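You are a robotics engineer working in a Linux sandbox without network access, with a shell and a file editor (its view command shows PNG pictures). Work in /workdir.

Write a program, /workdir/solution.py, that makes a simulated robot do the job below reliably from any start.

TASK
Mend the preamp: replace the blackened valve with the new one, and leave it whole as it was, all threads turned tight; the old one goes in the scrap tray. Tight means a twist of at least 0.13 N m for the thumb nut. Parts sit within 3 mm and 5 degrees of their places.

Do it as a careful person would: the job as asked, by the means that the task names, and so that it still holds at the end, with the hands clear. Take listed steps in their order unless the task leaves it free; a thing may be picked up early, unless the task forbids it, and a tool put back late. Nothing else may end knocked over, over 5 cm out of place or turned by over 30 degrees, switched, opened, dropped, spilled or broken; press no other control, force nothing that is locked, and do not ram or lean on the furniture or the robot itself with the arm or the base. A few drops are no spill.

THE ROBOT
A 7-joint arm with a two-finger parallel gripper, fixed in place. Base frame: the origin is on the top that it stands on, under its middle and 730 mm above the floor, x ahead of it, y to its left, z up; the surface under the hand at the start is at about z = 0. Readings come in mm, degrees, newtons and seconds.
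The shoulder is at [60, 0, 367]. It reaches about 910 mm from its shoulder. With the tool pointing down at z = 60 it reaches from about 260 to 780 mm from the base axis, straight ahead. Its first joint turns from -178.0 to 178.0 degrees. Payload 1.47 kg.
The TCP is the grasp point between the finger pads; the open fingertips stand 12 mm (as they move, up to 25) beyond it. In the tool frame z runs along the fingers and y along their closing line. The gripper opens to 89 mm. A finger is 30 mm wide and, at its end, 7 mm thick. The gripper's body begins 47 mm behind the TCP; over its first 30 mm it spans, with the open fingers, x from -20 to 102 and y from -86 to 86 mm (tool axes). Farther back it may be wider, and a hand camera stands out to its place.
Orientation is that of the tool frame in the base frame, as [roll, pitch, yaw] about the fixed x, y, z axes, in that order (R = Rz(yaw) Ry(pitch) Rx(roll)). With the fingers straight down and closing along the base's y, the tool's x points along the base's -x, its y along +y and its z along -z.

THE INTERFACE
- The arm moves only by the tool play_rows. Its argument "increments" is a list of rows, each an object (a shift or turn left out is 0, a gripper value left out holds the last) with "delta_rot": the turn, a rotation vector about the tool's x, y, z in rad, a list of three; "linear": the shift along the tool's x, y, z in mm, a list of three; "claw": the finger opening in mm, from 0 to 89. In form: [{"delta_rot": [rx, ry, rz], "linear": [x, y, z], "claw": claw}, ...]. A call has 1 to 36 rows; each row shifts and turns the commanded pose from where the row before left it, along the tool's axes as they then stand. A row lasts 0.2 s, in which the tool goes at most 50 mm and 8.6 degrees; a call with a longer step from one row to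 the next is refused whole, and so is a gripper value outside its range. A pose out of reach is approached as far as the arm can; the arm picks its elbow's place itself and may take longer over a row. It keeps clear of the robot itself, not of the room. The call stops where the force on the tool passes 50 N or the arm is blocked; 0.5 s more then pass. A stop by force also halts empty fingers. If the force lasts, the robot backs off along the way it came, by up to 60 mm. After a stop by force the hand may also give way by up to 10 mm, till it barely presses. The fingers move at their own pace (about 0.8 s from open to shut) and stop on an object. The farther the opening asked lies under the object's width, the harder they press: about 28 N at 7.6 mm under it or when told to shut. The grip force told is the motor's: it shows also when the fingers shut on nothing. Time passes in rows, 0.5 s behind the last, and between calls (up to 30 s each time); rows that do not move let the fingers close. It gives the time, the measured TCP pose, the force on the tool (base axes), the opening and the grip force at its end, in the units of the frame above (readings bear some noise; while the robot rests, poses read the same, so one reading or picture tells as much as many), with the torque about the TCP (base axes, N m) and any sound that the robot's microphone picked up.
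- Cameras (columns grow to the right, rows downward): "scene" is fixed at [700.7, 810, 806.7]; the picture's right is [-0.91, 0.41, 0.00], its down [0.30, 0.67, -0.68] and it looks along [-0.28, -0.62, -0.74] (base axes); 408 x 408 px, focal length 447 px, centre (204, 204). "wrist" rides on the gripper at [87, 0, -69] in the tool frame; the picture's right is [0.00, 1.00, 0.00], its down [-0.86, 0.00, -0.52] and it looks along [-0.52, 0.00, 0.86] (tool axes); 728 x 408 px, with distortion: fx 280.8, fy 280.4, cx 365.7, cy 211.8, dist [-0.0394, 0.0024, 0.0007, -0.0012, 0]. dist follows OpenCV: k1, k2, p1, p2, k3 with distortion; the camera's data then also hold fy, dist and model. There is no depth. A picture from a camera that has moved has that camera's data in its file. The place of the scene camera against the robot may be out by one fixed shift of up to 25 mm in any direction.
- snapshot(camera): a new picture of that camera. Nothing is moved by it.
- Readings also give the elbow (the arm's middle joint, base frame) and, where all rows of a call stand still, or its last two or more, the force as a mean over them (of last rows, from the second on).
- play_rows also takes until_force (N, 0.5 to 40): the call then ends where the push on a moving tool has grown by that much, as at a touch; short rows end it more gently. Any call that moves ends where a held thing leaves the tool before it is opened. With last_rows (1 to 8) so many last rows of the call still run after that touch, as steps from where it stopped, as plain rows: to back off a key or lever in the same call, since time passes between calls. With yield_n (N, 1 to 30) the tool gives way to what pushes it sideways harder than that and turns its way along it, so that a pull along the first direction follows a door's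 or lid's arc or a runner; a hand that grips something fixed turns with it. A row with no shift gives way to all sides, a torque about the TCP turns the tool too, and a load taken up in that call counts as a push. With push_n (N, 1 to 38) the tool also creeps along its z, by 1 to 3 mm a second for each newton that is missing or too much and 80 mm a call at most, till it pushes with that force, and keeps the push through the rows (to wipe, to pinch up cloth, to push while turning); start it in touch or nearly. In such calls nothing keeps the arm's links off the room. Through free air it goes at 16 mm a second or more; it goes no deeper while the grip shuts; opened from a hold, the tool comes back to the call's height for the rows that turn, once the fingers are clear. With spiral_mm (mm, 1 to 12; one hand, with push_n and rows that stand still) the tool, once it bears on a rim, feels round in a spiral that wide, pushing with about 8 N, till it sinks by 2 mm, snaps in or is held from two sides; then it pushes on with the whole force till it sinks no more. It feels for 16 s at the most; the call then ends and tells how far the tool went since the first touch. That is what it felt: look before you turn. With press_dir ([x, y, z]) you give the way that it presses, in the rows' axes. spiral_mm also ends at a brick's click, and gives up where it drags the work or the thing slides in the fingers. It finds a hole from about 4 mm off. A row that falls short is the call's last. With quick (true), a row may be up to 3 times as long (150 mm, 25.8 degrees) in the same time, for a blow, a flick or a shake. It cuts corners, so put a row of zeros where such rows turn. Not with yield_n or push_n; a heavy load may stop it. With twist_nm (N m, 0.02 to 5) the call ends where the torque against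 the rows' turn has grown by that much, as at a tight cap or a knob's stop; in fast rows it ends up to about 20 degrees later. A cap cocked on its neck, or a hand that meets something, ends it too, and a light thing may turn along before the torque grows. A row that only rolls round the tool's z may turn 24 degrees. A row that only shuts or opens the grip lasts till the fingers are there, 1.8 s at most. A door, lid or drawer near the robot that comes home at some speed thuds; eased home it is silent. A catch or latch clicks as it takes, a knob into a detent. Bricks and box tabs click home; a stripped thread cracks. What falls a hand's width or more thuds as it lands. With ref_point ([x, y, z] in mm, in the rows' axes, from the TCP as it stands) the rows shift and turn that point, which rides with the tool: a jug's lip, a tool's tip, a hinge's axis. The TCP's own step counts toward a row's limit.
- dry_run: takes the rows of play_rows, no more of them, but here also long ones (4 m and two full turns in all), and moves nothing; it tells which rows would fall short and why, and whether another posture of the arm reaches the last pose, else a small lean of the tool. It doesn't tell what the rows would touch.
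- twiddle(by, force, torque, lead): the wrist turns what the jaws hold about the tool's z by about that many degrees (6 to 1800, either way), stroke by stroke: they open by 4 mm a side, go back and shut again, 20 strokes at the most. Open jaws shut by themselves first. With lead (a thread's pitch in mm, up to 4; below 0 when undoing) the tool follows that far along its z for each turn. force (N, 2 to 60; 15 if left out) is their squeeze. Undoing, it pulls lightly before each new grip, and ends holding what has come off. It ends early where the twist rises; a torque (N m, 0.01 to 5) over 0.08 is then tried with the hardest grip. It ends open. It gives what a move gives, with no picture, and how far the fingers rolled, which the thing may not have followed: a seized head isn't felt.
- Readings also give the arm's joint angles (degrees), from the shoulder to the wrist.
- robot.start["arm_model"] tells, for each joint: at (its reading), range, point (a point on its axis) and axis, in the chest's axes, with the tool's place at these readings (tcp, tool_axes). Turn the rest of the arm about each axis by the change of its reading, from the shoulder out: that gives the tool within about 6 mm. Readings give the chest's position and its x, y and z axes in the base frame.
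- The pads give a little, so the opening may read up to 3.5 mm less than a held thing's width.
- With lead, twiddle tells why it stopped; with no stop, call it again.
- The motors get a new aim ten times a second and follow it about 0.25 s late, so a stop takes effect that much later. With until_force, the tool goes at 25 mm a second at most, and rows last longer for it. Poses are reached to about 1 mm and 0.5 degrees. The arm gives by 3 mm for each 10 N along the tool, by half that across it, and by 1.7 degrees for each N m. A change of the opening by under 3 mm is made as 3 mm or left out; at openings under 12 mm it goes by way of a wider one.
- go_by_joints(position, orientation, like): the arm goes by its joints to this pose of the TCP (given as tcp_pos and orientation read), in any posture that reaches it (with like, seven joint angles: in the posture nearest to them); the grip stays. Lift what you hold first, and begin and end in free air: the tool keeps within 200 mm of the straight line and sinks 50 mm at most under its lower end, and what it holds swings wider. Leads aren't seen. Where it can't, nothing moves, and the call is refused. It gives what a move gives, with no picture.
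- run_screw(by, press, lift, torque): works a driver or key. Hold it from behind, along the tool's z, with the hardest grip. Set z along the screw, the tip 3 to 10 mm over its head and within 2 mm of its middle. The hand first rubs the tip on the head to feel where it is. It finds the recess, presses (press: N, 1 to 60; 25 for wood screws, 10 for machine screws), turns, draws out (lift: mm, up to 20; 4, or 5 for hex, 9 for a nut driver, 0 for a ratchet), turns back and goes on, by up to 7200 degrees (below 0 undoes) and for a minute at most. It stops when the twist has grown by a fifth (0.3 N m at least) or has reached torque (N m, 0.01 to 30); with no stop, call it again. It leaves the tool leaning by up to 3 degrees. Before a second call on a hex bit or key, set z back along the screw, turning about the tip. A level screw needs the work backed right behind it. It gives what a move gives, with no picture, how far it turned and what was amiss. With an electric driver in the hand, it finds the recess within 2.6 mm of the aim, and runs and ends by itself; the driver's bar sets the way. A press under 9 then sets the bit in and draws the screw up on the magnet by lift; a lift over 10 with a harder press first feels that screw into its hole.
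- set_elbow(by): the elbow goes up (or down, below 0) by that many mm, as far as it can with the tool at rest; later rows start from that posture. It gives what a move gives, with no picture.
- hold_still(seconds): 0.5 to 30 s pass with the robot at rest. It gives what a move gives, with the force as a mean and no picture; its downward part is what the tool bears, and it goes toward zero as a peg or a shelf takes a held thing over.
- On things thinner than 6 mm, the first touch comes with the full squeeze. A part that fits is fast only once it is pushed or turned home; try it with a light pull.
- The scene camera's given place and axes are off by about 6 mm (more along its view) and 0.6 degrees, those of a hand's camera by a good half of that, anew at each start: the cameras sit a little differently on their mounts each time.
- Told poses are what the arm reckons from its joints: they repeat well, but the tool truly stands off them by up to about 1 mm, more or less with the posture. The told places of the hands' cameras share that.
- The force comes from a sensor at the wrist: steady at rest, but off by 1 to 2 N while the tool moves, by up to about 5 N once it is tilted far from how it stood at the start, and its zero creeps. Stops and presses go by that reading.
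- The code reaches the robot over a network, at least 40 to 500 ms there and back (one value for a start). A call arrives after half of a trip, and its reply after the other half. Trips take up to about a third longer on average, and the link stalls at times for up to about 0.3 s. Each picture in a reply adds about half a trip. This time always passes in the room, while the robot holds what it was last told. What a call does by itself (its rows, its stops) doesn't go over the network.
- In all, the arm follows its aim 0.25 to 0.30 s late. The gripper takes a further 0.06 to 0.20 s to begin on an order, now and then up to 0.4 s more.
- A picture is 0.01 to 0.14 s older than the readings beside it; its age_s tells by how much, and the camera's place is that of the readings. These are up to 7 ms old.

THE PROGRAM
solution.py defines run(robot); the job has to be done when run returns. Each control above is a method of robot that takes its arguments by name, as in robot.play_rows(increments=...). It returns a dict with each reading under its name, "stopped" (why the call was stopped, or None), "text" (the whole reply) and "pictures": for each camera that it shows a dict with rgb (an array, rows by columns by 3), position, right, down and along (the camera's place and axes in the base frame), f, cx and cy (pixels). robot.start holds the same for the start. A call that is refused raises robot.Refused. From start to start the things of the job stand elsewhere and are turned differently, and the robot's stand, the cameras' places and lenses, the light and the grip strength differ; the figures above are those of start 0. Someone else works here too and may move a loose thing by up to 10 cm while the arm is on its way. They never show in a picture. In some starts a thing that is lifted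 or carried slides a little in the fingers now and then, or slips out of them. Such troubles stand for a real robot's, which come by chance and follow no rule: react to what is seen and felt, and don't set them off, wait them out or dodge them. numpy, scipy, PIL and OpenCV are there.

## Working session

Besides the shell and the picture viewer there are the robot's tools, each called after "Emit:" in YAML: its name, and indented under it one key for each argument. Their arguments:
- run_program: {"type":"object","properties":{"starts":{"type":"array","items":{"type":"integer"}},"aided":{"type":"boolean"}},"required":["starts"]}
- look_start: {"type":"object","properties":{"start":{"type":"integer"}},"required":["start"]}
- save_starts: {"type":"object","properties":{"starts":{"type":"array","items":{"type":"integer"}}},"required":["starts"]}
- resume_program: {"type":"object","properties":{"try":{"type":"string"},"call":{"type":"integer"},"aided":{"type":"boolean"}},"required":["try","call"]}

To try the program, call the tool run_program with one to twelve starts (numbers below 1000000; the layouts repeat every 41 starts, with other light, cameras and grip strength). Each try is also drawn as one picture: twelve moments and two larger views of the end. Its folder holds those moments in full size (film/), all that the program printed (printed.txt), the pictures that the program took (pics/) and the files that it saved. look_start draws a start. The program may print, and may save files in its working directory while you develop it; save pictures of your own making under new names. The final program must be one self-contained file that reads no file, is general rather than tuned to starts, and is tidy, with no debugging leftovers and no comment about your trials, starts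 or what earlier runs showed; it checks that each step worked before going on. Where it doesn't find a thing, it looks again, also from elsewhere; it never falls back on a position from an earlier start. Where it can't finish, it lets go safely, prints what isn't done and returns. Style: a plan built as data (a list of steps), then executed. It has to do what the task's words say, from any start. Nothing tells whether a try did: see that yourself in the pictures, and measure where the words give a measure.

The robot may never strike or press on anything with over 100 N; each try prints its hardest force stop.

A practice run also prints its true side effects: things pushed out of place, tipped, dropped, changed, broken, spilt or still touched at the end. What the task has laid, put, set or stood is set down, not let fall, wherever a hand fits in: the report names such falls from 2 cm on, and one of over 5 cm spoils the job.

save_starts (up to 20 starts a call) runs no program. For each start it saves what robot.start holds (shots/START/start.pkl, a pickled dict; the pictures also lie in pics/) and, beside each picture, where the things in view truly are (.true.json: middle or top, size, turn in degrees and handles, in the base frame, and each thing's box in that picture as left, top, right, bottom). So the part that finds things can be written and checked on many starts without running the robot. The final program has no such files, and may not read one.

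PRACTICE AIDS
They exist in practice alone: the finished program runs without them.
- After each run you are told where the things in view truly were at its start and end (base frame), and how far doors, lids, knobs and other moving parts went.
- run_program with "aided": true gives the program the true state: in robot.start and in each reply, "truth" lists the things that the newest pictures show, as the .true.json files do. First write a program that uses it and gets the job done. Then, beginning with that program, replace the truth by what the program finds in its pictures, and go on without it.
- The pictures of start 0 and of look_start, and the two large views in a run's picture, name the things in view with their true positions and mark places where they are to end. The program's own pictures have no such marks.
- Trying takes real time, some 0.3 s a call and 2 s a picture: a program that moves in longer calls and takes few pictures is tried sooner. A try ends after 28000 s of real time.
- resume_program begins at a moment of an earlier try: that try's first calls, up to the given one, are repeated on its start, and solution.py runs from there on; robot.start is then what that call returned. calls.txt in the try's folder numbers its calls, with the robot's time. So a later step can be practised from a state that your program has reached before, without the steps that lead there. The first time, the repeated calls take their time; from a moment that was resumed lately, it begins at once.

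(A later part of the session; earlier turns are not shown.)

Emit:
run_program:
  starts: [1,2,8,9,11,14,15,16]
  aided: true

```text
start 1: the program ran to its end; ended at 418 s after 240 calls; force stops 0; side effects: burnt valve was dropped, not set down; picture: runs/039_start1/film.png
truly, at the start (base frame, mm): valve preamp middle [451.0, 250.0, 58.0], turned -146.0 degrees; valve guard middle [441.0, 265.0, 100.0], turned -146.0 degrees; valve middle [466.0, 281.0, 61.0], turned -146.0 degrees; valve middle [572.0, 70.0, 15.0], turned -62.0 degrees; thumb nut middle [510.0, 310.0, 112.0], turned -146.0 degrees; thumb nut middle [373.0, 219.0, 112.0], turned -146.0 degrees; blackened valve middle [416.0, 248.0, 61.0], turned -146.0 degrees; scrap tray top [495.0, -35.0, 4.0], turned -135.0 degrees; noise module middle [424.0, -109.0, 26.0], turned -138.0 degrees; scrap tray middle [495.0, -35.0, 13.0], turned -135.0 degrees; preamp leaflet middle [719.0, -93.0, 133.0], turned -134.0 degrees; modular synth case middle [245.0, -175.0, 22.0], turned -135.0 degrees; modular synth leaflet middle [406.0, -420.0, 133.0], turned -135.0 degrees
truly, at the end (base frame, mm): valve preamp middle [451.0, 250.0, 58.0], turned -146.0 degrees; valve guard middle [615.0, 359.0, 5.0], turned 135.0 degrees; valve middle [466.0, 282.0, 61.0], turned -146.0 degrees; valve middle [572.0, 70.0, 15.0], turned -62.0 degrees; thumb nut middle [468.0, 341.0, 7.0], turned 78.0 degrees; thumb nut middle [480.0, 420.0, 7.0], turned 54.0 degrees; blackened valve middle [227.0, -13.0, 15.0], turned -128.0 degrees; scrap tray top [495.0, -35.0, 4.0], turned -135.0 degrees
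DROP ('left thumb nut', 'put_aside') 52
Trying to take off the left thumb nut: the left thumb nut slipped out of the jaws.
DROP ('blackened valve', 'inspect') 28
Trying to lay the blackened valve in the scrap tray: the blackened valve slipped out of the jaws.
Trying to lay the blackened valve in the scrap tray: the blackened valve lies out of reach.
Trying to lay the blackened valve in the scrap tray: the blackened valve lies out of reach.
Trying to lay the blackened valve in the scrap tray: the blackened valve lies out of reach.
Not done: lay the blackened valve in the scrap tray; fit the new valve; put the guard back; screw on the left thumb nut; screw on the right thumb nut; slide the preamp back; look the work over.

start 2: the program ran to its end; ended at 577 s after 317 calls; force stops 0; side effects: none; picture: runs/039_start2/film.png
truly, at the start (base frame, mm): valve preamp middle [518.0, 317.0, 58.0], turned -142.0 degrees; valve guard middle [507.0, 332.0, 100.0], turned -142.0 degrees; valve middle [531.0, 350.0, 61.0], turned -142.0 degrees; valve middle [601.0, 225.0, 15.0], turned -133.0 degrees; thumb nut middle [572.0, 382.0, 112.0], turned -142.0 degrees; thumb nut middle [442.0, 281.0, 112.0], turned -142.0 degrees; blackened valve middle [483.0, 313.0, 61.0], turned -142.0 degrees; scrap tray top [530.0, 71.0, 4.0], turned -135.0 degrees; scrap tray middle [530.0, 71.0, 13.0], turned -135.0 degrees; noise module middle [460.0, -3.0, 26.0], turned -138.0 degrees; valve block middle [751.0, 331.0, 10.0], turned -135.0 degrees
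truly, at the end (base frame, mm): valve preamp middle [518.0, 318.0, 58.0], turned -142.0 degrees; valve guard middle [506.0, 331.0, 100.0], turned -142.0 degrees; valve middle [531.0, 350.0, 61.0], turned -142.0 degrees; valve middle [601.0, 225.0, 15.0], turned -133.0 degrees; thumb nut middle [450.0, 419.0, 7.0], turned 53.0 degrees; thumb nut middle [375.0, 359.0, 7.0], turned 54.0 degrees; blackened valve middle [483.0, 313.0, 61.0], turned -142.0 degrees; scrap tray top [530.0, 71.0, 4.0], turned -135.0 degrees
DROP ('guard', 'put_aside') 1
Trying to take off the guard: the guard slipped out of the jaws.
Trying to take off the guard: the guard lies out of reach.
Trying to tell which valve is blackened: the preamp isn't where it was.
Trying to tell which valve is blackened: the arm didn't get there: None.
Trying to tell which valve is blackened: the arm didn't get there: None.
Trying to tell which valve is blackened: the arm didn't get there: None.
Not done: tell which valve is blackened; pull the blackened valve; lay the blackened valve in the scrap tray; fit the new valve; put the guard back; screw on the left thumb nut; screw on the right thumb nut; slide the preamp back; look the work over.

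start 8: the program ran to its end; ended at 576 s after 325 calls; force stops 0; side effects: none; picture: runs/039_start8/film.png
truly, at the start (base frame, mm): valve preamp middle [535.0, 299.0, 58.0], turned -143.0 degrees; valve guard middle [524.0, 314.0, 100.0], turned -143.0 degrees; valve middle [548.0, 332.0, 61.0], turned -143.0 degrees; valve middle [669.0, 251.0, 15.0], turned 26.0 degrees; thumb nut middle [589.0, 363.0, 112.0], turned -143.0 degrees; thumb nut middle [458.0, 264.0, 112.0], turned -143.0 degrees; blackened valve middle [500.0, 295.0, 61.0], turned -143.0 degrees; scrap tray top [566.0, 36.0, 4.0], turned -135.0 degrees
truly, at the end (base frame, mm): valve preamp middle [534.0, 299.0, 58.0], turned -143.0 degrees; valve guard middle [532.0, 291.0, 57.0], turned -141.0 degrees; valve middle [547.0, 332.0, 61.0], turned -143.0 degrees; valve middle [669.0, 251.0, 15.0], turned 26.0 degrees; thumb nut middle [450.0, 390.0, 7.0], turned 53.0 degrees; thumb nut middle [540.0, 465.0, 7.0], turned 77.0 degrees; blackened valve middle [500.0, 296.0, 61.0], turned -143.0 degrees; scrap tray top [566.0, 36.0, 4.0], turned -135.0 degrees
DROP ('right thumb nut', 'put_aside') 0
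Trying to take off the right thumb nut: the right thumb nut slipped out of the jaws.
DROP ('guard', 'put_aside') 51
Trying to take off the guard: the guard slipped out of the jaws.
Trying to take off the guard: the guard isn't where it was.
Trying to pull the blackened valve: the fingers met something at the blackened valve.
Trying to pull the blackened valve: the arm didn't get there: None.
Trying to pull the blackened valve: the arm didn't get there: None.
Trying to pull the blackened valve: the arm didn't get there: None.
Not done: pull the blackened valve; lay the blackened valve in the scrap tray; fit the new valve; put the guard back; screw on the left thumb nut; screw on the right thumb nut; slide the preamp back; look the work over.

start 9: the program ran to its end; ended at 336 s after 206 calls; force stops 0; side effects: none; picture: runs/039_start9/film.png
truly, at the start (base frame, mm): valve preamp middle [604.0, 361.0, 58.0], turned -90.0 degrees; valve guard middle [586.0, 361.0, 100.0], turned -90.0 degrees; valve middle [586.0, 391.0, 61.0], turned -90.0 degrees; valve middle [388.0, 231.0, 15.0], turned 149.0 degrees; thumb nut middle [586.0, 443.0, 112.0], turned -90.0 degrees; thumb nut middle [586.0, 279.0, 112.0], turned -90.0 degrees; blackened valve middle [586.0, 331.0, 61.0], turned -90.0 degrees; scrap tray top [467.0, 86.0, 4.0], turned 30.0 degrees; scrap tray middle [467.0, 86.0, 13.0], turned 30.0 degrees; noise module middle [460.0, -73.0, 26.0], turned -138.0 degrees; preamp leaflet middle [763.0, -2.0, 133.0], turned -131.0 degrees; modular synth case middle [281.0, -139.0, 22.0], turned -135.0 degrees; valve block middle [751.0, 261.0, 10.0], turned -135.0 degrees
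truly, at the end (base frame, mm): valve preamp middle [591.0, 346.0, 58.0], turned -95.0 degrees; valve guard middle [573.0, 347.0, 100.0], turned -95.0 degrees; valve middle [576.0, 377.0, 61.0], turned -95.0 degrees; valve middle [388.0, 231.0, 15.0], turned 149.0 degrees; thumb nut middle [494.0, 375.0, 7.0], turned 143.0 degrees; thumb nut middle [566.0, 266.0, 115.0], turned 157.0 degrees; blackened valve middle [570.0, 317.0, 61.0], turned -95.0 degrees; scrap tray top [467.0, 86.0, 4.0], turned 30.0 degrees; valve block middle [751.0, 261.0, 10.0], turned -135.0 degrees; scrap tray middle [467.0, 86.0, 13.0], turned 30.0 degrees; preamp leaflet middle [763.0, -2.0, 133.0], turned -131.0 degrees
Trying to take off the right thumb nut: the right thumb nut slipped out of the jaws.
Trying to take off the right thumb nut: the right thumb nut slipped out of the jaws.
Trying to take off the right thumb nut: the right thumb nut slipped out of the jaws.
Trying to take off the right thumb nut: the right thumb nut slipped out of the jaws.
Not done: take off the right thumb nut; take off the guard; tell which valve is blackened; pull the blackened valve; lay the blackened valve in the scrap tray; fit the new valve; put the guard back; screw on the left thumb nut; screw on the right thumb nut; slide the preamp back; look the work over.

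start 11: the program ran to its end; ended at 718 s after 451 calls; force stops 0; side effects: none; picture: runs/039_start11/film.png
truly, at the start (base frame, mm): valve preamp middle [495.0, 325.0, 58.0], turned -136.0 degrees; valve guard middle [483.0, 338.0, 100.0], turned -136.0 degrees; valve middle [504.0, 359.0, 61.0], turned -136.0 degrees; valve middle [620.0, 264.0, 15.0], turned -55.0 degrees; thumb nut middle [541.0, 395.0, 112.0], turned -136.0 degrees; thumb nut middle [424.0, 280.0, 112.0], turned -136.0 degrees; blackened valve middle [461.0, 317.0, 61.0], turned -136.0 degrees; scrap tray top [586.0, 104.0, 4.0], turned -91.0 degrees; modular synth case middle [316.0, -104.0, 22.0], turned -135.0 degrees; noise module middle [495.0, -38.0, 26.0], turned -138.0 degrees; scrap tray middle [586.0, 104.0, 13.0], turned -91.0 degrees
truly, at the end (base frame, mm): valve preamp middle [495.0, 325.0, 58.0], turned -136.0 degrees; valve guard middle [483.0, 338.0, 100.0], turned -136.0 degrees; valve middle [504.0, 359.0, 61.0], turned -136.0 degrees; valve middle [461.0, 317.0, 61.0], turned -136.0 degrees; thumb nut middle [521.0, 338.0, 42.0], turned -136.0 degrees; thumb nut middle [345.0, 269.0, 7.0], turned 114.0 degrees; blackened valve middle [576.0, 98.0, 19.0], turned 87.0 degrees; scrap tray top [586.0, 104.0, 4.0], turned -91.0 degrees; noise module middle [495.0, -38.0, 26.0], turned -138.0 degrees; scrap tray middle [586.0, 104.0, 13.0], turned -91.0 degrees; modular synth case middle [316.0, -104.0, 22.0], turned -135.0 degrees; preamp leaflet middle [811.0, 34.0, 133.0], turned -139.0 degrees
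DROP ('blackened valve', 'inspect') 0
Trying to lay the blackened valve in the scrap tray: the blackened valve slipped out of the jaws.
DROP ('new valve', 'line_up') 41
Trying to fit the new valve: the new valve slipped out of the jaws.
DROP ('left thumb nut', 'line_up') 59
Trying to screw on the left thumb nut: the left thumb nut slipped out of the jaws.
Trying to screw on the left thumb nut: the left thumb nut lies out of reach.
Trying to screw on the left thumb nut: the left thumb nut lies out of reach.
Trying to screw on the left thumb nut: the left thumb nut lies out of reach.
Not done: screw on the left thumb nut; screw on the right thumb nut; slide the preamp back; look the work over.

start 14: the program ran to its end; ended at 184 s after 116 calls; force stops 0; side effects: none; picture: runs/039_start14/film.png
truly, at the start (base frame, mm): valve preamp middle [548.0, 287.0, 58.0], turned -56.0 degrees; valve guard middle [533.0, 277.0, 100.0], turned -56.0 degrees; valve middle [516.0, 302.0, 61.0], turned -56.0 degrees; valve middle [710.0, 412.0, 15.0], turned 77.0 degrees; thumb nut middle [487.0, 345.0, 112.0], turned -56.0 degrees; thumb nut middle [578.0, 208.0, 112.0], turned -56.0 degrees; blackened valve middle [549.0, 252.0, 61.0], turned -56.0 degrees; scrap tray top [566.0, 36.0, 4.0], turned -135.0 degrees; noise module middle [495.0, -38.0, 26.0], turned -138.0 degrees; scrap tray middle [566.0, 36.0, 13.0], turned -135.0 degrees; modular synth case middle [316.0, -104.0, 22.0], turned -135.0 degrees; modular synth leaflet middle [477.0, -349.0, 133.0], turned -135.0 degrees; preamp leaflet middle [795.0, -22.0, 133.0], turned -136.0 degrees
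truly, at the end (base frame, mm): valve preamp middle [548.0, 287.0, 58.0], turned -56.0 degrees; valve guard middle [533.0, 277.0, 100.0], turned -56.0 degrees; valve middle [516.0, 302.0, 61.0], turned -56.0 degrees; valve middle [710.0, 412.0, 15.0], turned 77.0 degrees; thumb nut middle [471.0, 307.0, 41.0], turned -149.0 degrees; thumb nut middle [578.0, 208.0, 112.0], turned -56.0 degrees; blackened valve middle [549.0, 252.0, 61.0], turned -56.0 degrees; scrap tray top [566.0, 36.0, 4.0], turned -135.0 degrees; noise module middle [495.0, -38.0, 26.0], turned -138.0 degrees; scrap tray middle [566.0, 36.0, 13.0], turned -135.0 degrees; modular synth case middle [316.0, -104.0, 22.0], turned -135.0 degrees; preamp leaflet middle [795.0, -22.0, 133.0], turned -136.0 degrees
DROP ('left thumb nut', 'put_aside') 42
Trying to take off the left thumb nut: the left thumb nut slipped out of the jaws.
Trying to take off the left thumb nut: the left thumb nut lies out of reach.
Trying to take off the left thumb nut: the left thumb nut lies out of reach.
Trying to take off the left thumb nut: the left thumb nut lies out of reach.
Not done: take off the left thumb nut; take off the right thumb nut; take off the guard; tell which valve is blackened; pull the blackened valve; lay the blackened valve in the scrap tray; fit the new valve; put the guard back; screw on the left thumb nut; screw on the right thumb nut; slide the preamp back; look the work over.

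start 15: the program ran to its end; ended at 897 s after 576 calls; force stops 0; side effects: none; picture: runs/039_start15/film.png
truly, at the start (base frame, mm): valve preamp middle [524.0, 371.0, 58.0], turned -155.0 degrees; valve guard middle [516.0, 388.0, 100.0], turned -155.0 degrees; valve middle [543.0, 401.0, 61.0], turned -155.0 degrees; valve middle [649.0, 501.0, 15.0], turned 130.0 degrees; thumb nut middle [590.0, 423.0, 112.0], turned -155.0 degrees; thumb nut middle [442.0, 352.0, 112.0], turned -155.0 degrees; blackened valve middle [489.0, 375.0, 61.0], turned -155.0 degrees; scrap tray top [690.0, 252.0, 4.0], turned -137.0 degrees; noise module middle [530.0, 68.0, 26.0], turned -138.0 degrees; modular synth case middle [351.0, 2.0, 22.0], turned -135.0 degrees; modular synth leaflet middle [512.0, -243.0, 133.0], turned -135.0 degrees; scrap tray middle [690.0, 252.0, 13.0], turned -137.0 degrees; preamp leaflet middle [855.0, 130.0, 133.0], turned -131.0 degrees
truly, at the end (base frame, mm): valve preamp middle [524.0, 371.0, 58.0], turned -154.0 degrees; valve guard middle [569.0, 166.0, 5.0], turned 150.0 degrees; valve middle [544.0, 401.0, 62.0], turned -154.0 degrees; valve middle [373.0, 373.0, 37.0], turned 122.0 degrees; thumb nut middle [480.0, 481.0, 7.0], turned 28.0 degrees; thumb nut middle [539.0, 242.0, 7.0], turned 44.0 degrees; blackened valve middle [693.0, 249.0, 19.0], turned 32.0 degrees; scrap tray top [690.0, 252.0, 4.0], turned -137.0 degrees
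DROP ('right thumb nut', 'put_aside') 0
Trying to take off the right thumb nut: the right thumb nut slipped out of the jaws.
DROP ('blackened valve', 'inspect') 0
Trying to lay the blackened valve in the scrap tray: the blackened valve slipped out of the jaws.
Trying to fit the new valve: the new valve doesn't go home.
Trying to fit the new valve: the new valve doesn't go home.
Trying to fit the new valve: the place for the new valve isn't free.
Trying to fit the new valve: the place for the new valve isn't free.
Not done: fit the new valve; put the guard back; screw on the left thumb nut; screw on the right thumb nut; slide the preamp back; look the work over.

start 16: the program ran to its end; ended at 521 s after 287 calls; force stops 0; side effects: none; picture: runs/039_start16/film.png
truly, at the start (base frame, mm): valve preamp middle [648.0, 140.0, 58.0], turned -148.0 degrees; valve guard middle [639.0, 156.0, 100.0], turned -148.0 degrees; valve middle [665.0, 171.0, 61.0], turned -148.0 degrees; valve middle [446.0, 259.0, 15.0], turned 53.0 degrees; thumb nut middle [709.0, 199.0, 112.0], turned -148.0 degrees; thumb nut middle [569.0, 113.0, 112.0], turned -148.0 degrees; blackened valve middle [614.0, 140.0, 61.0], turned -148.0 degrees; scrap tray top [607.0, 375.0, 4.0], turned 3.0 degrees; modular synth leaflet middle [476.0, -349.0, 133.0], turned -135.0 degrees; noise module middle [495.0, -38.0, 26.0], turned -138.0 degrees; modular synth case middle [316.0, -104.0, 22.0], turned -135.0 degrees; screw block middle [210.0, -316.0, 8.0], turned -135.0 degrees; preamp leaflet middle [808.0, -1.0, 133.0], turned -133.0 degrees
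truly, at the end (base frame, mm): valve preamp middle [648.0, 141.0, 58.0], turned -148.0 degrees; valve guard middle [577.0, 224.0, 17.0], turned -139.0 degrees; valve middle [664.0, 172.0, 61.0], turned -148.0 degrees; valve middle [446.0, 259.0, 15.0], turned 53.0 degrees; thumb nut middle [583.0, 241.0, 7.0], turned 59.0 degrees; thumb nut middle [481.0, 134.0, 7.0], turned 94.0 degrees; blackened valve middle [614.0, 140.0, 61.0], turned -148.0 degrees; scrap tray top [607.0, 380.0, 4.0], turned 3.0 degrees; noise module middle [495.0, -38.0, 26.0], turned -138.0 degrees
DROP ('guard', 'put_aside') 18
Trying to take off the guard: the guard slipped out of the jaws.
Trying to take off the guard: can't find the left thumb nut.
Trying to take off the guard: can't find the left thumb nut.
Trying to take off the guard: can't find the left thumb nut.
Not done: take off the guard; tell which valve is blackened; pull the blackened valve; lay the blackened valve in the scrap tray; fit the new valve; put the guard back; screw on the left thumb nut; screw on the right thumb nut; slide the preamp back; look the work over.
```

```bash
cd /workdir && wc -l src/*.py && dev/st 039; ls; ls tries 2>/dev/null | tail -20
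```

```text
  130 src/00_head.py
  349 src/10_fit.py
  238 src/12_things.py
   83 src/14_ground.py
  145 src/16_bench.py
  196 src/20_arm.py
  379 src/30_hand.py
  482 src/40_job.py
 2002 total
start1 | thud F | pop | F F F F
start2 | F F | F F F F F F F
start8 | F | F F | F F F F F F F
start9 | F F F F F F F F
start11 | pop | F | F l102.0 s100.8 snap | l132.8 s120.8 | F F F F
start14 | thud F F F F
start15 | F | pop | thud F | l105.4 s105.5 s105.3 s104.6 l105.4 s105.4 s103.9 l105.3 s104.0 F l102.1 s101.4 l107.8 s107.9 l107.5 s107.5 s108.0 s106.3 F F F F
start16 | F F F F
dev
pics
runs
shots
solution.py
src
start0
```

```bash
cd /workdir && cat src/40_job.py
```

```text
# -------------------------------------------------------------------- the job

NUT_GRIP, GUARD_GRIP, VALVE_GRIP = 27.5, 15.5, 54.0  # the TCP's height over each part's origin
THREAD = 2180.0  # how far a nut turns from tight till it is free
TIGHT = 0.22  # N m
UPRIGHT_REACH = 715.0


class Job(Handler):
    """The steps of the job.  Each can be called again after it has failed."""

    drawn = 0 * UP

    def calibrate(self):
        """Fit the hand camera's place on its mount to four views of the preamp."""
        arm, bench = self.arm, self.bench
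        centre = bench.preamp.pose.p * (1, 1, 0)
        self.travel(Pose(centre + UP * 240, downward(self.chain.bearing(centre) + 135)), claw=50)
        views = [self.look()]
        for height in (180, 180, 240):
            arm.roll(90)
            arm.go(Pose(centre + UP * height, arm.aim.R))
            views.append(self.look())
        around = np.arange(-150, 151, 6)
        if not bench.spot(bench.preamp, Sight(views, bench.wood), grid(around, around, 0) + centre):
            raise Failed("the preamp isn't where it was")
        tried = []
        for x, y, yaw in sorted(product((0, 5, -5), (0, 5, -5), (0, 4, -4)), key=np.linalg.norm):
            arm.mount[:] = 0
            pose, match = fit(views, bench.preamp.model, bench.preamp.pose @ flat_pose((x, y), yaw), ON_BENCH,
                              (14, 10, 8, 6, 4, 3, 2, 2, 1.5, 1.5), calibrate=True)
            tried.append((match, pose, arm.mount.copy()))
            if match > 0.85:
                break
        match, bench.preamp.pose, mount = max(tried, key=lambda entry: entry[0])
        arm.mount[:] = mount * (match > 0.7)
        if match <= 0.7:
            raise Failed("the pictures of the preamp don't agree")

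    # Bringing the preamp within reach

    def slide_preamp(self, shift):
        """Slide the preamp over the bench by its guard, bearing some of its weight so that it doesn't dig in."""
        arm, bench = self.arm, self.bench
        grips = grips_from_above(GUARD_GRIP, (0, 180))
        ends = [(bench.home(bench.guard) @ grip).shifted(shift) for _, grip in grips]
        grip = self.approach(bench.guard, grips, self.rate(ends, bench.guard.opening, but=[bench.preamp]))
        if grip is None:
            raise Failed("the guard is out of reach")
        self.close_on(bench.guard, grip)
        self.go(grip.raised(3.5))
        arrived = not self.touch(grip.raised(3.5).shifted(shift), force=30, step=3)
        slid = (arm.pose.p - grip.p) * (1, 1, 0)
        bench.preamp.pose, self.drawn = bench.preamp.pose.shifted(slid), self.drawn + slid
        self.go(grip.shifted(slid))
        arm.grip(bench.guard.opening)
        self.go(arm.aim.raised(HOVER))
        self.confirm(bench.preamp, self.look())
        if not arrived:
            raise Failed("the preamp doesn't slide as it should")

    def draw_near(self):
        """Slide the preamp toward the robot if the hand can't stand upright over both nuts."""
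        bench = self.bench
        studs = np.array([bench.home(nut).p for nut in bench.nuts])
        if self.chain.radius(studs).max() < UPRIGHT_REACH:
            return
        shifts = np.vstack([circle(length, 0, 24) for length in range(10, 130, 8)])
        beyond = np.maximum(self.chain.radius(studs + shifts[:, None]).max(1) - (UPRIGHT_REACH - 12), 0)
        chassis = bench.preamp.pose(Model().box(-98, 98, -37, 73, 10, 10).skin(12))
        room = np.min([bench.distance(chassis + part * shifts[:, None], but=[bench.preamp]).min(1) for part in (0.5, 1)], 0)
        costs = beyond / 4 + np.linalg.norm(shifts, axis=1) / 30 + 8 * np.maximum(1 - room / 25, 0) ** 2
        self.slide_preamp(shifts[costs.argmin()])

    def slide_back(self):
        if np.linalg.norm(self.drawn) > 10:
            self.slide_preamp(-self.drawn)

    # Thumb nuts

    def stroke(self, nut):
        """The two ends of the widest clear turn of the hand over a nut, as azimuths from its bearing."""
        centre = self.bench.home(nut).p + UP * NUT_GRIP
        offsets = np.arange(-150, 151, 15)
        poses = [Pose(centre, downward(self.chain.bearing(centre) + offset)) for offset in offsets]
        clear = (self.clearance(poses, nut.opening, but=[self.bench.preamp]) > 12) & (self.chain.solve(poses)[1] > 0.05)
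        labels, _ = ndimage.label(clear)
        widest = offsets[labels == 1 + np.bincount(labels, minlength=2)[1:].argmax()]
        if len(widest) < 4:
            raise Failed(f"there is no room to turn the {nut.name}")
        return widest[0], widest[-1]

    def nut_grip(self, nut, offset):
        """The grip on a nut on its stud, in its home, with the hand at an azimuth from its bearing."""
        home = self.bench.home(nut)
        return Pose(UP * (NUT_GRIP + nut.undone * PITCH / 360), downward(self.chain.bearing(home.p) + offset - home.yaw))

    def straddle(self, nut):
        """Bring the open jaws round a nut on its stud; return the ends of their stroke."""
        grip = self.approach(nut, [(0, self.nut_grip(nut, np.mean(self.stroke(nut))))])
        if grip is None:
            raise Failed(f"the {nut.name} is out of reach")
        self.come_down(nut, grip)
        return self.stroke(nut)

    def roll_to(self, nut, offset):
        """Roll the open jaws round a nut to an azimuth from its bearing."""
        aim = self.arm.aim
        self.arm.roll(wrap(azimuth(aim.R[:, 0]) - self.chain.bearing(aim.p)) - offset)
        self.arm.settle(self.bench.home(nut) @ self.nut_grip(nut, offset))

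    def unscrew(self, nut):
        """Undo a nut and lift it off its stud."""
        arm = self.arm
        first, last = self.straddle(nut)
        span = last - first
        for _ in range(int(1.6 * THREAD / span)):
            self.roll_to(nut, first)
            self.shut_on(nut)
            rise = min(span, THREAD - nut.undone)
            if not arm.roll(-span, -rise * PITCH / 360):
                raise Failed(f"the {nut.name} won't turn")
            nut.undone += rise
            if nut.undone > THREAD - 50:
                seat, before = arm.aim, arm.force[2]
                arm.go(seat.raised(4), step=2, rest=2)
                if arm.force[2] > before - 4:
                    self.hold(nut, arm.pose @ Pose(vec(0, 0, NUT_GRIP), turn("x", 180)))
                    self.go(seat.raised(8), step=2)
                    self.go(seat.raised(30), step=10)
                    return
                arm.go(seat)
            arm.grip(nut.opening)
        raise Failed(f"the {nut.name} doesn't come off")

    def remove_nut(self, nut):
        if nut.fitted:
            self.unscrew(nut)
        self.put_aside()

    def screw_down(self, nut):
        """Run a nut down its thread and turn it tight."""
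        arm = self.arm
        first, last = self.straddle(nut)
        span = last - first
        for _ in range(int(1.6 * THREAD / span)):
            self.roll_to(nut, last)
            self.shut_on(nut)
            if nut.undone > THREAD - 700:
                arm.go(arm.aim.raised(-1.2))
            drop = min(span, nut.undone)
            snug = not arm.roll(span, drop * PITCH / 360, twist_nm=0.1)
            arm.grip(nut.opening)
            if snug:
                break
            nut.undone -= drop
        else:
            raise Failed(f"the {nut.name} doesn't take its thread")
        self.roll_to(nut, (first + last) / 2)
        if not any(arm.twiddle(40, TIGHT) for _ in range(3)):
            raise Failed(f"the {nut.name} doesn't get tight")
        arm.grip(nut.opening)
        arm.go(arm.aim.raised(HOVER))

    def fit_nut(self, nut):
        bench = self.bench
        if not nut.fitted:
            self.fetch(nut, grips_from_above(NUT_GRIP, AROUND))
            bearing = self.chain.bearing(bench.home(nut).p)
            across = sorted(wrap(bench.preamp.pose.yaw + vec(90, -90) - bearing), key=abs)
            self.line_up(nut, STUD_TOP - GUARD_TOP, bearing + np.clip(across, *self.stroke(nut)))
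            self.sink(nut, STUD_TOP - GUARD_TOP, 3.5, feel=True)
            nut.undone = THREAD
            self.let_go(nut)
        self.screw_down(nut)
        nut.undone = np.clip(self.height_over_home(nut) * 360 / PITCH, 0, THREAD)
        if nut.undone > THREAD / 2:
            self.unscrew(nut)
            raise Failed(f"the {nut.name} bound before it was down")

    # Taking parts out of the preamp and seating them in it

    def lift_out(self, part, grips, height, force):
        """Grip a fitted part and draw it straight up."""
        grip = self.approach(part, grips)
        if grip is None:
            raise Failed(f"the {part.name} is out of reach")
        self.close_on(part, grip)
        home = self.bench.home(part)
        if self.arm.touch(grip.raised(height), force) and not self.arm.lost:
            self.arm.go(grip)
            raise Failed(f"the {part.name} is stuck")
        self.hold(part, home.raised(height))
        self.check_held()
        self.go(grip.raised(height + 25))

    def seating_costs(self, part, grips, floor):
        """What it costs to seat a part with each of some grips on it, for which its origin is this high."""
        poses = [self.bench.home(part) @ grip.raised(-floor) for _, grip in grips]
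        return self.rate(poses, part.opening, but=[self.bench.preamp])

    def fitting(self, part, height=0.0):
        """The tool pose that has the held part at a height over its home."""
        return self.bench.home(part).raised(height) @ self.bench.grasp.inv()

    def line_up(self, part, rim, azimuths=()):
        """Bring the held part just over the rim of its home; a round one with the hand at one of some azimuths.

        It is first set on the rim a little aside: the height felt there lets a picture tell just how it is held.
        """
        arm, bench = self.arm, self.bench
        spins = [azimuth(self.fitting(part).R[:, 0]) - angle for angle in azimuths] or [0]
        grasps = [bench.grasp @ flat_pose(0 * UP, spin) for spin in spins]
        costs = self.rate([bench.home(part) @ grasp.inv() for grasp in grasps], part.opening, but=[bench.preamp])
        if np.isinf(costs.min()):
            raise Failed(f"the place of the {part.name} is out of reach")
        bench.grasp = grasps[(costs + 0.2 * np.arange(len(costs))).argmin()]
        for _ in range(3):
            before = bench.preamp.pose
            self.travel(self.fitting(part, rim + 25))
            view = self.look()
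            self.check_grasp(view)
            self.confirm(bench.preamp, view)
            if np.linalg.norm(bench.preamp.pose.p - before.p) < 12:
                break
        for offset in (3.5, -4.5) if part is bench.guard else (2.2, -3):
            aside = self.fitting(part, rim).shifted(offset * arm.aim.R[:, 1])
            self.go(aside.raised(10), step=5)
            if self.touch(aside.raised(-5)):
                self.check_grasp(self.look(), bench.home(part).p[2] + rim)
                self.go(arm.aim.raised(3))
                return
            self.go(aside.raised(10), step=5)
        raise Failed(f"the {part.name} meets no rim")

    def sink(self, part, rim, enough, feel=False):
        """Lower a part that is lined up till it has sunk enough below the rim, lifting it for each new try."""
        arm, bench = self.arm, self.bench
        for attempt, miss in enumerate([*np.zeros((3, 3)), *circle(0.7, 0, 5), *circle(1.4, 0, 6)]):
            goal = self.fitting(part, rim).shifted(miss)
            arm.settle(goal.raised(3))
            self.touch(goal.raised(-enough - 7), force=4)
            if 0.5 < goal.p[2] - arm.pose.p[2] < enough:
                self.touch(goal.raised(-enough - 7), force=8)
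            if feel and attempt and goal.p[2] - arm.pose.p[2] < 2:
                arm.press(8, spiral_mm=3)
                self.check_held()
            sunk = goal.p[2] - arm.pose.p[2]
            if sunk > enough:
                return
            view = self.look()
            if sunk < 0.5:
                self.check_grasp(view, bench.home(part).p[2] + rim)
            if attempt:
                self.confirm(bench.preamp, view)
            self.go(arm.aim.raised(3 + max(sunk, 0)))
        raise Failed(f"the {part.name} doesn't go into its place")

    def let_go(self, part):
        """Leave the held part fitted."""
        self.release()
        self.bench.set_fitted(part, True)

    def height_over_home(self, part):
        """How far a fitted part stands over its home, as seen from where the hand is."""
        view = self.look()
        self.confirm(self.bench.preamp, view)
        home = self.bench.home(part)
        pose, match = best_fit([view], part.model, [home.raised(z) for z in (0, 2.5, 5)], AT_HOME)
        if match < 0.5:
            raise Failed(f"the {part.name} is not to be seen in its place")
        return pose.p[2] - home.p[2]

    # The guard

    def remove_guard(self):
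        if self.bench.guard.fitted:
            self.lift_out(self.bench.guard, grips_from_above(GUARD_GRIP, (0, 180)), 16, 12)
        self.put_aside()

    def fit_guard(self):
        guard = self.bench.guard
        if not guard.fitted:
            grips = grips_from_above(GUARD_HEIGHT + GUARD_GRIP, (0, 180))
            self.fetch(guard, grips, self.seating_costs(guard, grips, GUARD_HEIGHT))
            self.line_up(guard, GUARD_RIM)
            self.sink(guard, GUARD_RIM, GUARD_RIM - 2)
            self.let_go(guard)

    # The valves

    def tell_valves_apart(self):
        """See which of the two fitted valves is the blackened one, from as many sides as that takes."""
        bench = self.bench
        sockets = [Pose(vec(SOCKET * side, 0, SOCKET_TOP)) for side in (-1, 1)]
        for angle in (-90, 90, -45, 135):
            self.travel(bench.preamp.place @ Pose(UP * 160 - 30 * heading(angle), downward(angle)), claw=80)
            view = self.look()
            self.confirm(bench.preamp, view)
            signs = np.subtract(*(soundness(view, bench.preamp.pose @ socket) for socket in sockets))
            if abs(np.sign(signs).sum()) == 2 and np.abs(signs).min() > 0.08:
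                bench.old.home = bench.new.home = sockets[int(signs[0] > 0)]
                return
        raise Failed("the two valves look alike")

    def pull_old_valve(self):
        if self.bench.old.fitted:
            self.lift_out(self.bench.old, grips_from_above(VALVE_GRIP, (0, 180, 20, 160, -20, 200)), 22, 30)

    def scrap_old_valve(self):
        """Lay the old valve in the tray, as flat as the hand can, and see that it lies there."""
        bench, old = self.bench, self.bench.old
        if old not in bench.parts:
            return
        if bench.held is not old:
            self.seize(old)
        self.inspect(bench.tray)
        tray = bench.tray.pose
        turns = [downward(tray.yaw + angle, lean) for angle in AROUND for lean in range(0, 66, 5)]
        poses = [self.resting(tray.p, axes, TRAY_FLOOR) for axes in turns]
        across, _, slope = np.array([(pose @ bench.grasp).R[:, 2] @ tray.R for pose in poses]).T
        costs = self.rate(poses, old.opening, way=UP * HOVER) + 3 * slope ** 2 + 2 * across ** 2
        if np.isinf(costs.min()):
            raise Failed("the scrap tray is out of reach")
        goal = poses[costs.argmin()]
        self.travel(goal.raised(HOVER))
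        self.set_down(goal)
        bench.note_scrapped(self.inspect(bench.tray))
        if old in bench.parts:
            raise Failed("the blackened valve doesn't lie in the tray")

    def stand_up(self, valve):
        """Stand a valve on its pins, so that it can be gripped from above."""
        self.inspect(valve)
        if valve.posture is not STANDING:
            self.fetch(valve, low_grips(valve, (42,), 180 + vec(0, 10, -10, 20, -20, 30, -30), (55, 60, 51), (0,)))
            self.check_grasp(self.look())
            self.put_aside()

    def find_stripe(self, valve):
        """The azimuth of a standing valve's stripe, from a view that faces it."""
        centre = valve.pose.p * (1, 1, 0) + UP * (PIN + VALVE_GRIP + HOVER)
        bearing, offset = self.chain.bearing(centre), 0.0
        for _ in range(7):
            self.travel(Pose(centre, downward(bearing + np.clip(offset, -155, 155))), claw=valve.opening)
            view = self.look()
            self.confirm(valve, view)
            if valve.posture is not STANDING:
                raise Failed(f"the {valve.name} has fallen over")
            centre = vec(*valve.pose.p[:2], centre[2])
            angle = stripe_angle(view, valve.pose)
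            if angle is None:
                offset = wrap(offset + 75)
                continue
            stripe = valve.pose.yaw + angle - 90
            if abs(wrap(stripe - azimuth(view.camera.p - centre))) < 30:
                return stripe
            offset = wrap(stripe - bearing)
        raise Failed(f"the stripe on the {valve.name} is not to be seen")

    def fit_new_valve(self):
        """Grip the standing valve with its stripe in the camera's sight, and put it in with that toward the mark."""
        bench, new = self.bench, self.bench.new
        self.stand_up(new)
        new.pose = stood = flat_pose(new.pose.p, self.find_stripe(new) + 90, PIN)
        offsets = vec(40, -40, 50, -50, 60, -60)
        grips = grips_from_above(PIN + VALVE_GRIP, offsets - 90)
        self.fetch(new, grips, self.seating_costs(new, grips, PIN) + np.abs(offsets) / 20)
        view = self.look()
        self.check_grasp(view)
        angle = stripe_angle(view, view.tool @ bench.grasp)
        if np.linalg.norm(new.pose.p - stood.p) > 5 or abs(angle or 0) > 10:
            raise Failed("the new valve has been turned since its stripe was seen")
        if abs(angle or 0) > 2.5:
            bench.grasp = bench.grasp @ flat_pose(0 * UP, 0.6 * angle)
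        for _ in range(3):
            self.line_up(new, PIN)
            self.sink(new, PIN, 0.7)
            if self.push_home(new):
                return self.let_go(new)
            self.go(self.arm.aim.raised(PIN + 8), step=3)
        raise Failed("the new valve doesn't go home")

    def push_home(self, valve):
        """Push a valve whose pins have found their holes, harder each time; tell whether it snapped home."""
        for force in (15, 20, 24, 28, 30):
            if self.arm.press(force, yield_n=2):
                return True
            self.check_held()
            if not -8 < self.arm.pose.p[2] - self.fitting(valve).p[2] < PIN - force / 10:
                break
        return False

    # Ending and recovering

    def look_over(self):
        """See that the preamp is whole and that the old valve lies in the tray, and leave the hand clear."""
        if not self.bench.tray_is_filled(self.inspect(self.bench.tray)):
            raise Failed("the blackened valve doesn't lie in the tray")
        self.inspect(self.bench.preamp)
        self.go(self.chain.overhead(self.arm.aim, 330))

    def get_clear(self):
        """Get the hand away from whatever it is at."""
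        arm = self.arm
        arm.aim = arm.pose
        if not self.bench.held and arm.gap < 70:
            arm.grip(max(arm.gap + 14, 30))
        if arm.aim.p[2] < CRUISE - HOVER:
            self.touch(arm.aim.backed(HOVER), force=15, step=5)

    def recover(self):
        """After a failure: take a fresh look, and set on the bench whatever is held or has fallen onto a thing."""
        self.shunned.append(self.headed_for)
        self.get_clear()
        self.survey()
        self.put_aside()
        for part in self.bench.loose():
            if part.width and part.place.p[2] > 0:
                self.seize(part)
                self.put_aside()

    def give_up(self):
        """Leave the hand empty and clear, lowering what it holds onto whatever is below if there is no better place."""
        with suppress(Failed):
            self.get_clear()
            self.put_aside()
        with suppress(Failed):
            if self.bench.held and self.touch(self.arm.aim.raised(15 - self.arm.aim.p[2]), step=5):
                self.release()
            self.go(self.chain.overhead(self.arm.aim, 330))


# ------------------------------------------------------------------- the plan

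TRIES = 4


def make_plan(job):
    """The steps in their order: what each is called, what does it, and on what."""
    left, right = job.bench.nuts
    return [
        ("find the things on the bench", job.survey),
        ("calibrate the hand camera", job.calibrate),
        ("bring the preamp within reach", job.draw_near),
        ("take off the left thumb nut", job.remove_nut, left),
        ("take off the right thumb nut", job.remove_nut, right),
        ("take off the guard", job.remove_guard),
        ("tell which valve is blackened", job.tell_valves_apart),
        ("pull the blackened valve", job.pull_old_valve),
        ("lay the blackened valve in the scrap tray", job.scrap_old_valve),
        ("fit the new valve", job.fit_new_valve),
        ("put the guard back", job.fit_guard),
        ("screw on the left thumb nut", job.fit_nut, left),
        ("screw on the right thumb nut", job.fit_nut, right),
        ("slide the preamp back", job.slide_back),
        ("look the work over", job.look_over),
    ]


def carry_out(job, name, action, *arguments):
    """Do a step, recovering and trying again if it fails; tell whether it worked."""
    for attempt in range(TRIES):
        try:
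            if attempt:
                job.recover()
            action(*arguments)
            return True
        except Failed as trouble:
            print(f"Trying to {name}: {trouble}.")
    return False


def run(robot):
    job = Job(robot)
    plan = make_plan(job)
    for number, step in enumerate(plan):
        if not carry_out(job, *step):
            job.give_up()
            print("Not done: " + "; ".join(name for name, *_ in plan[number:]) + ".")
            return
    print("The preamp is mended.")
```

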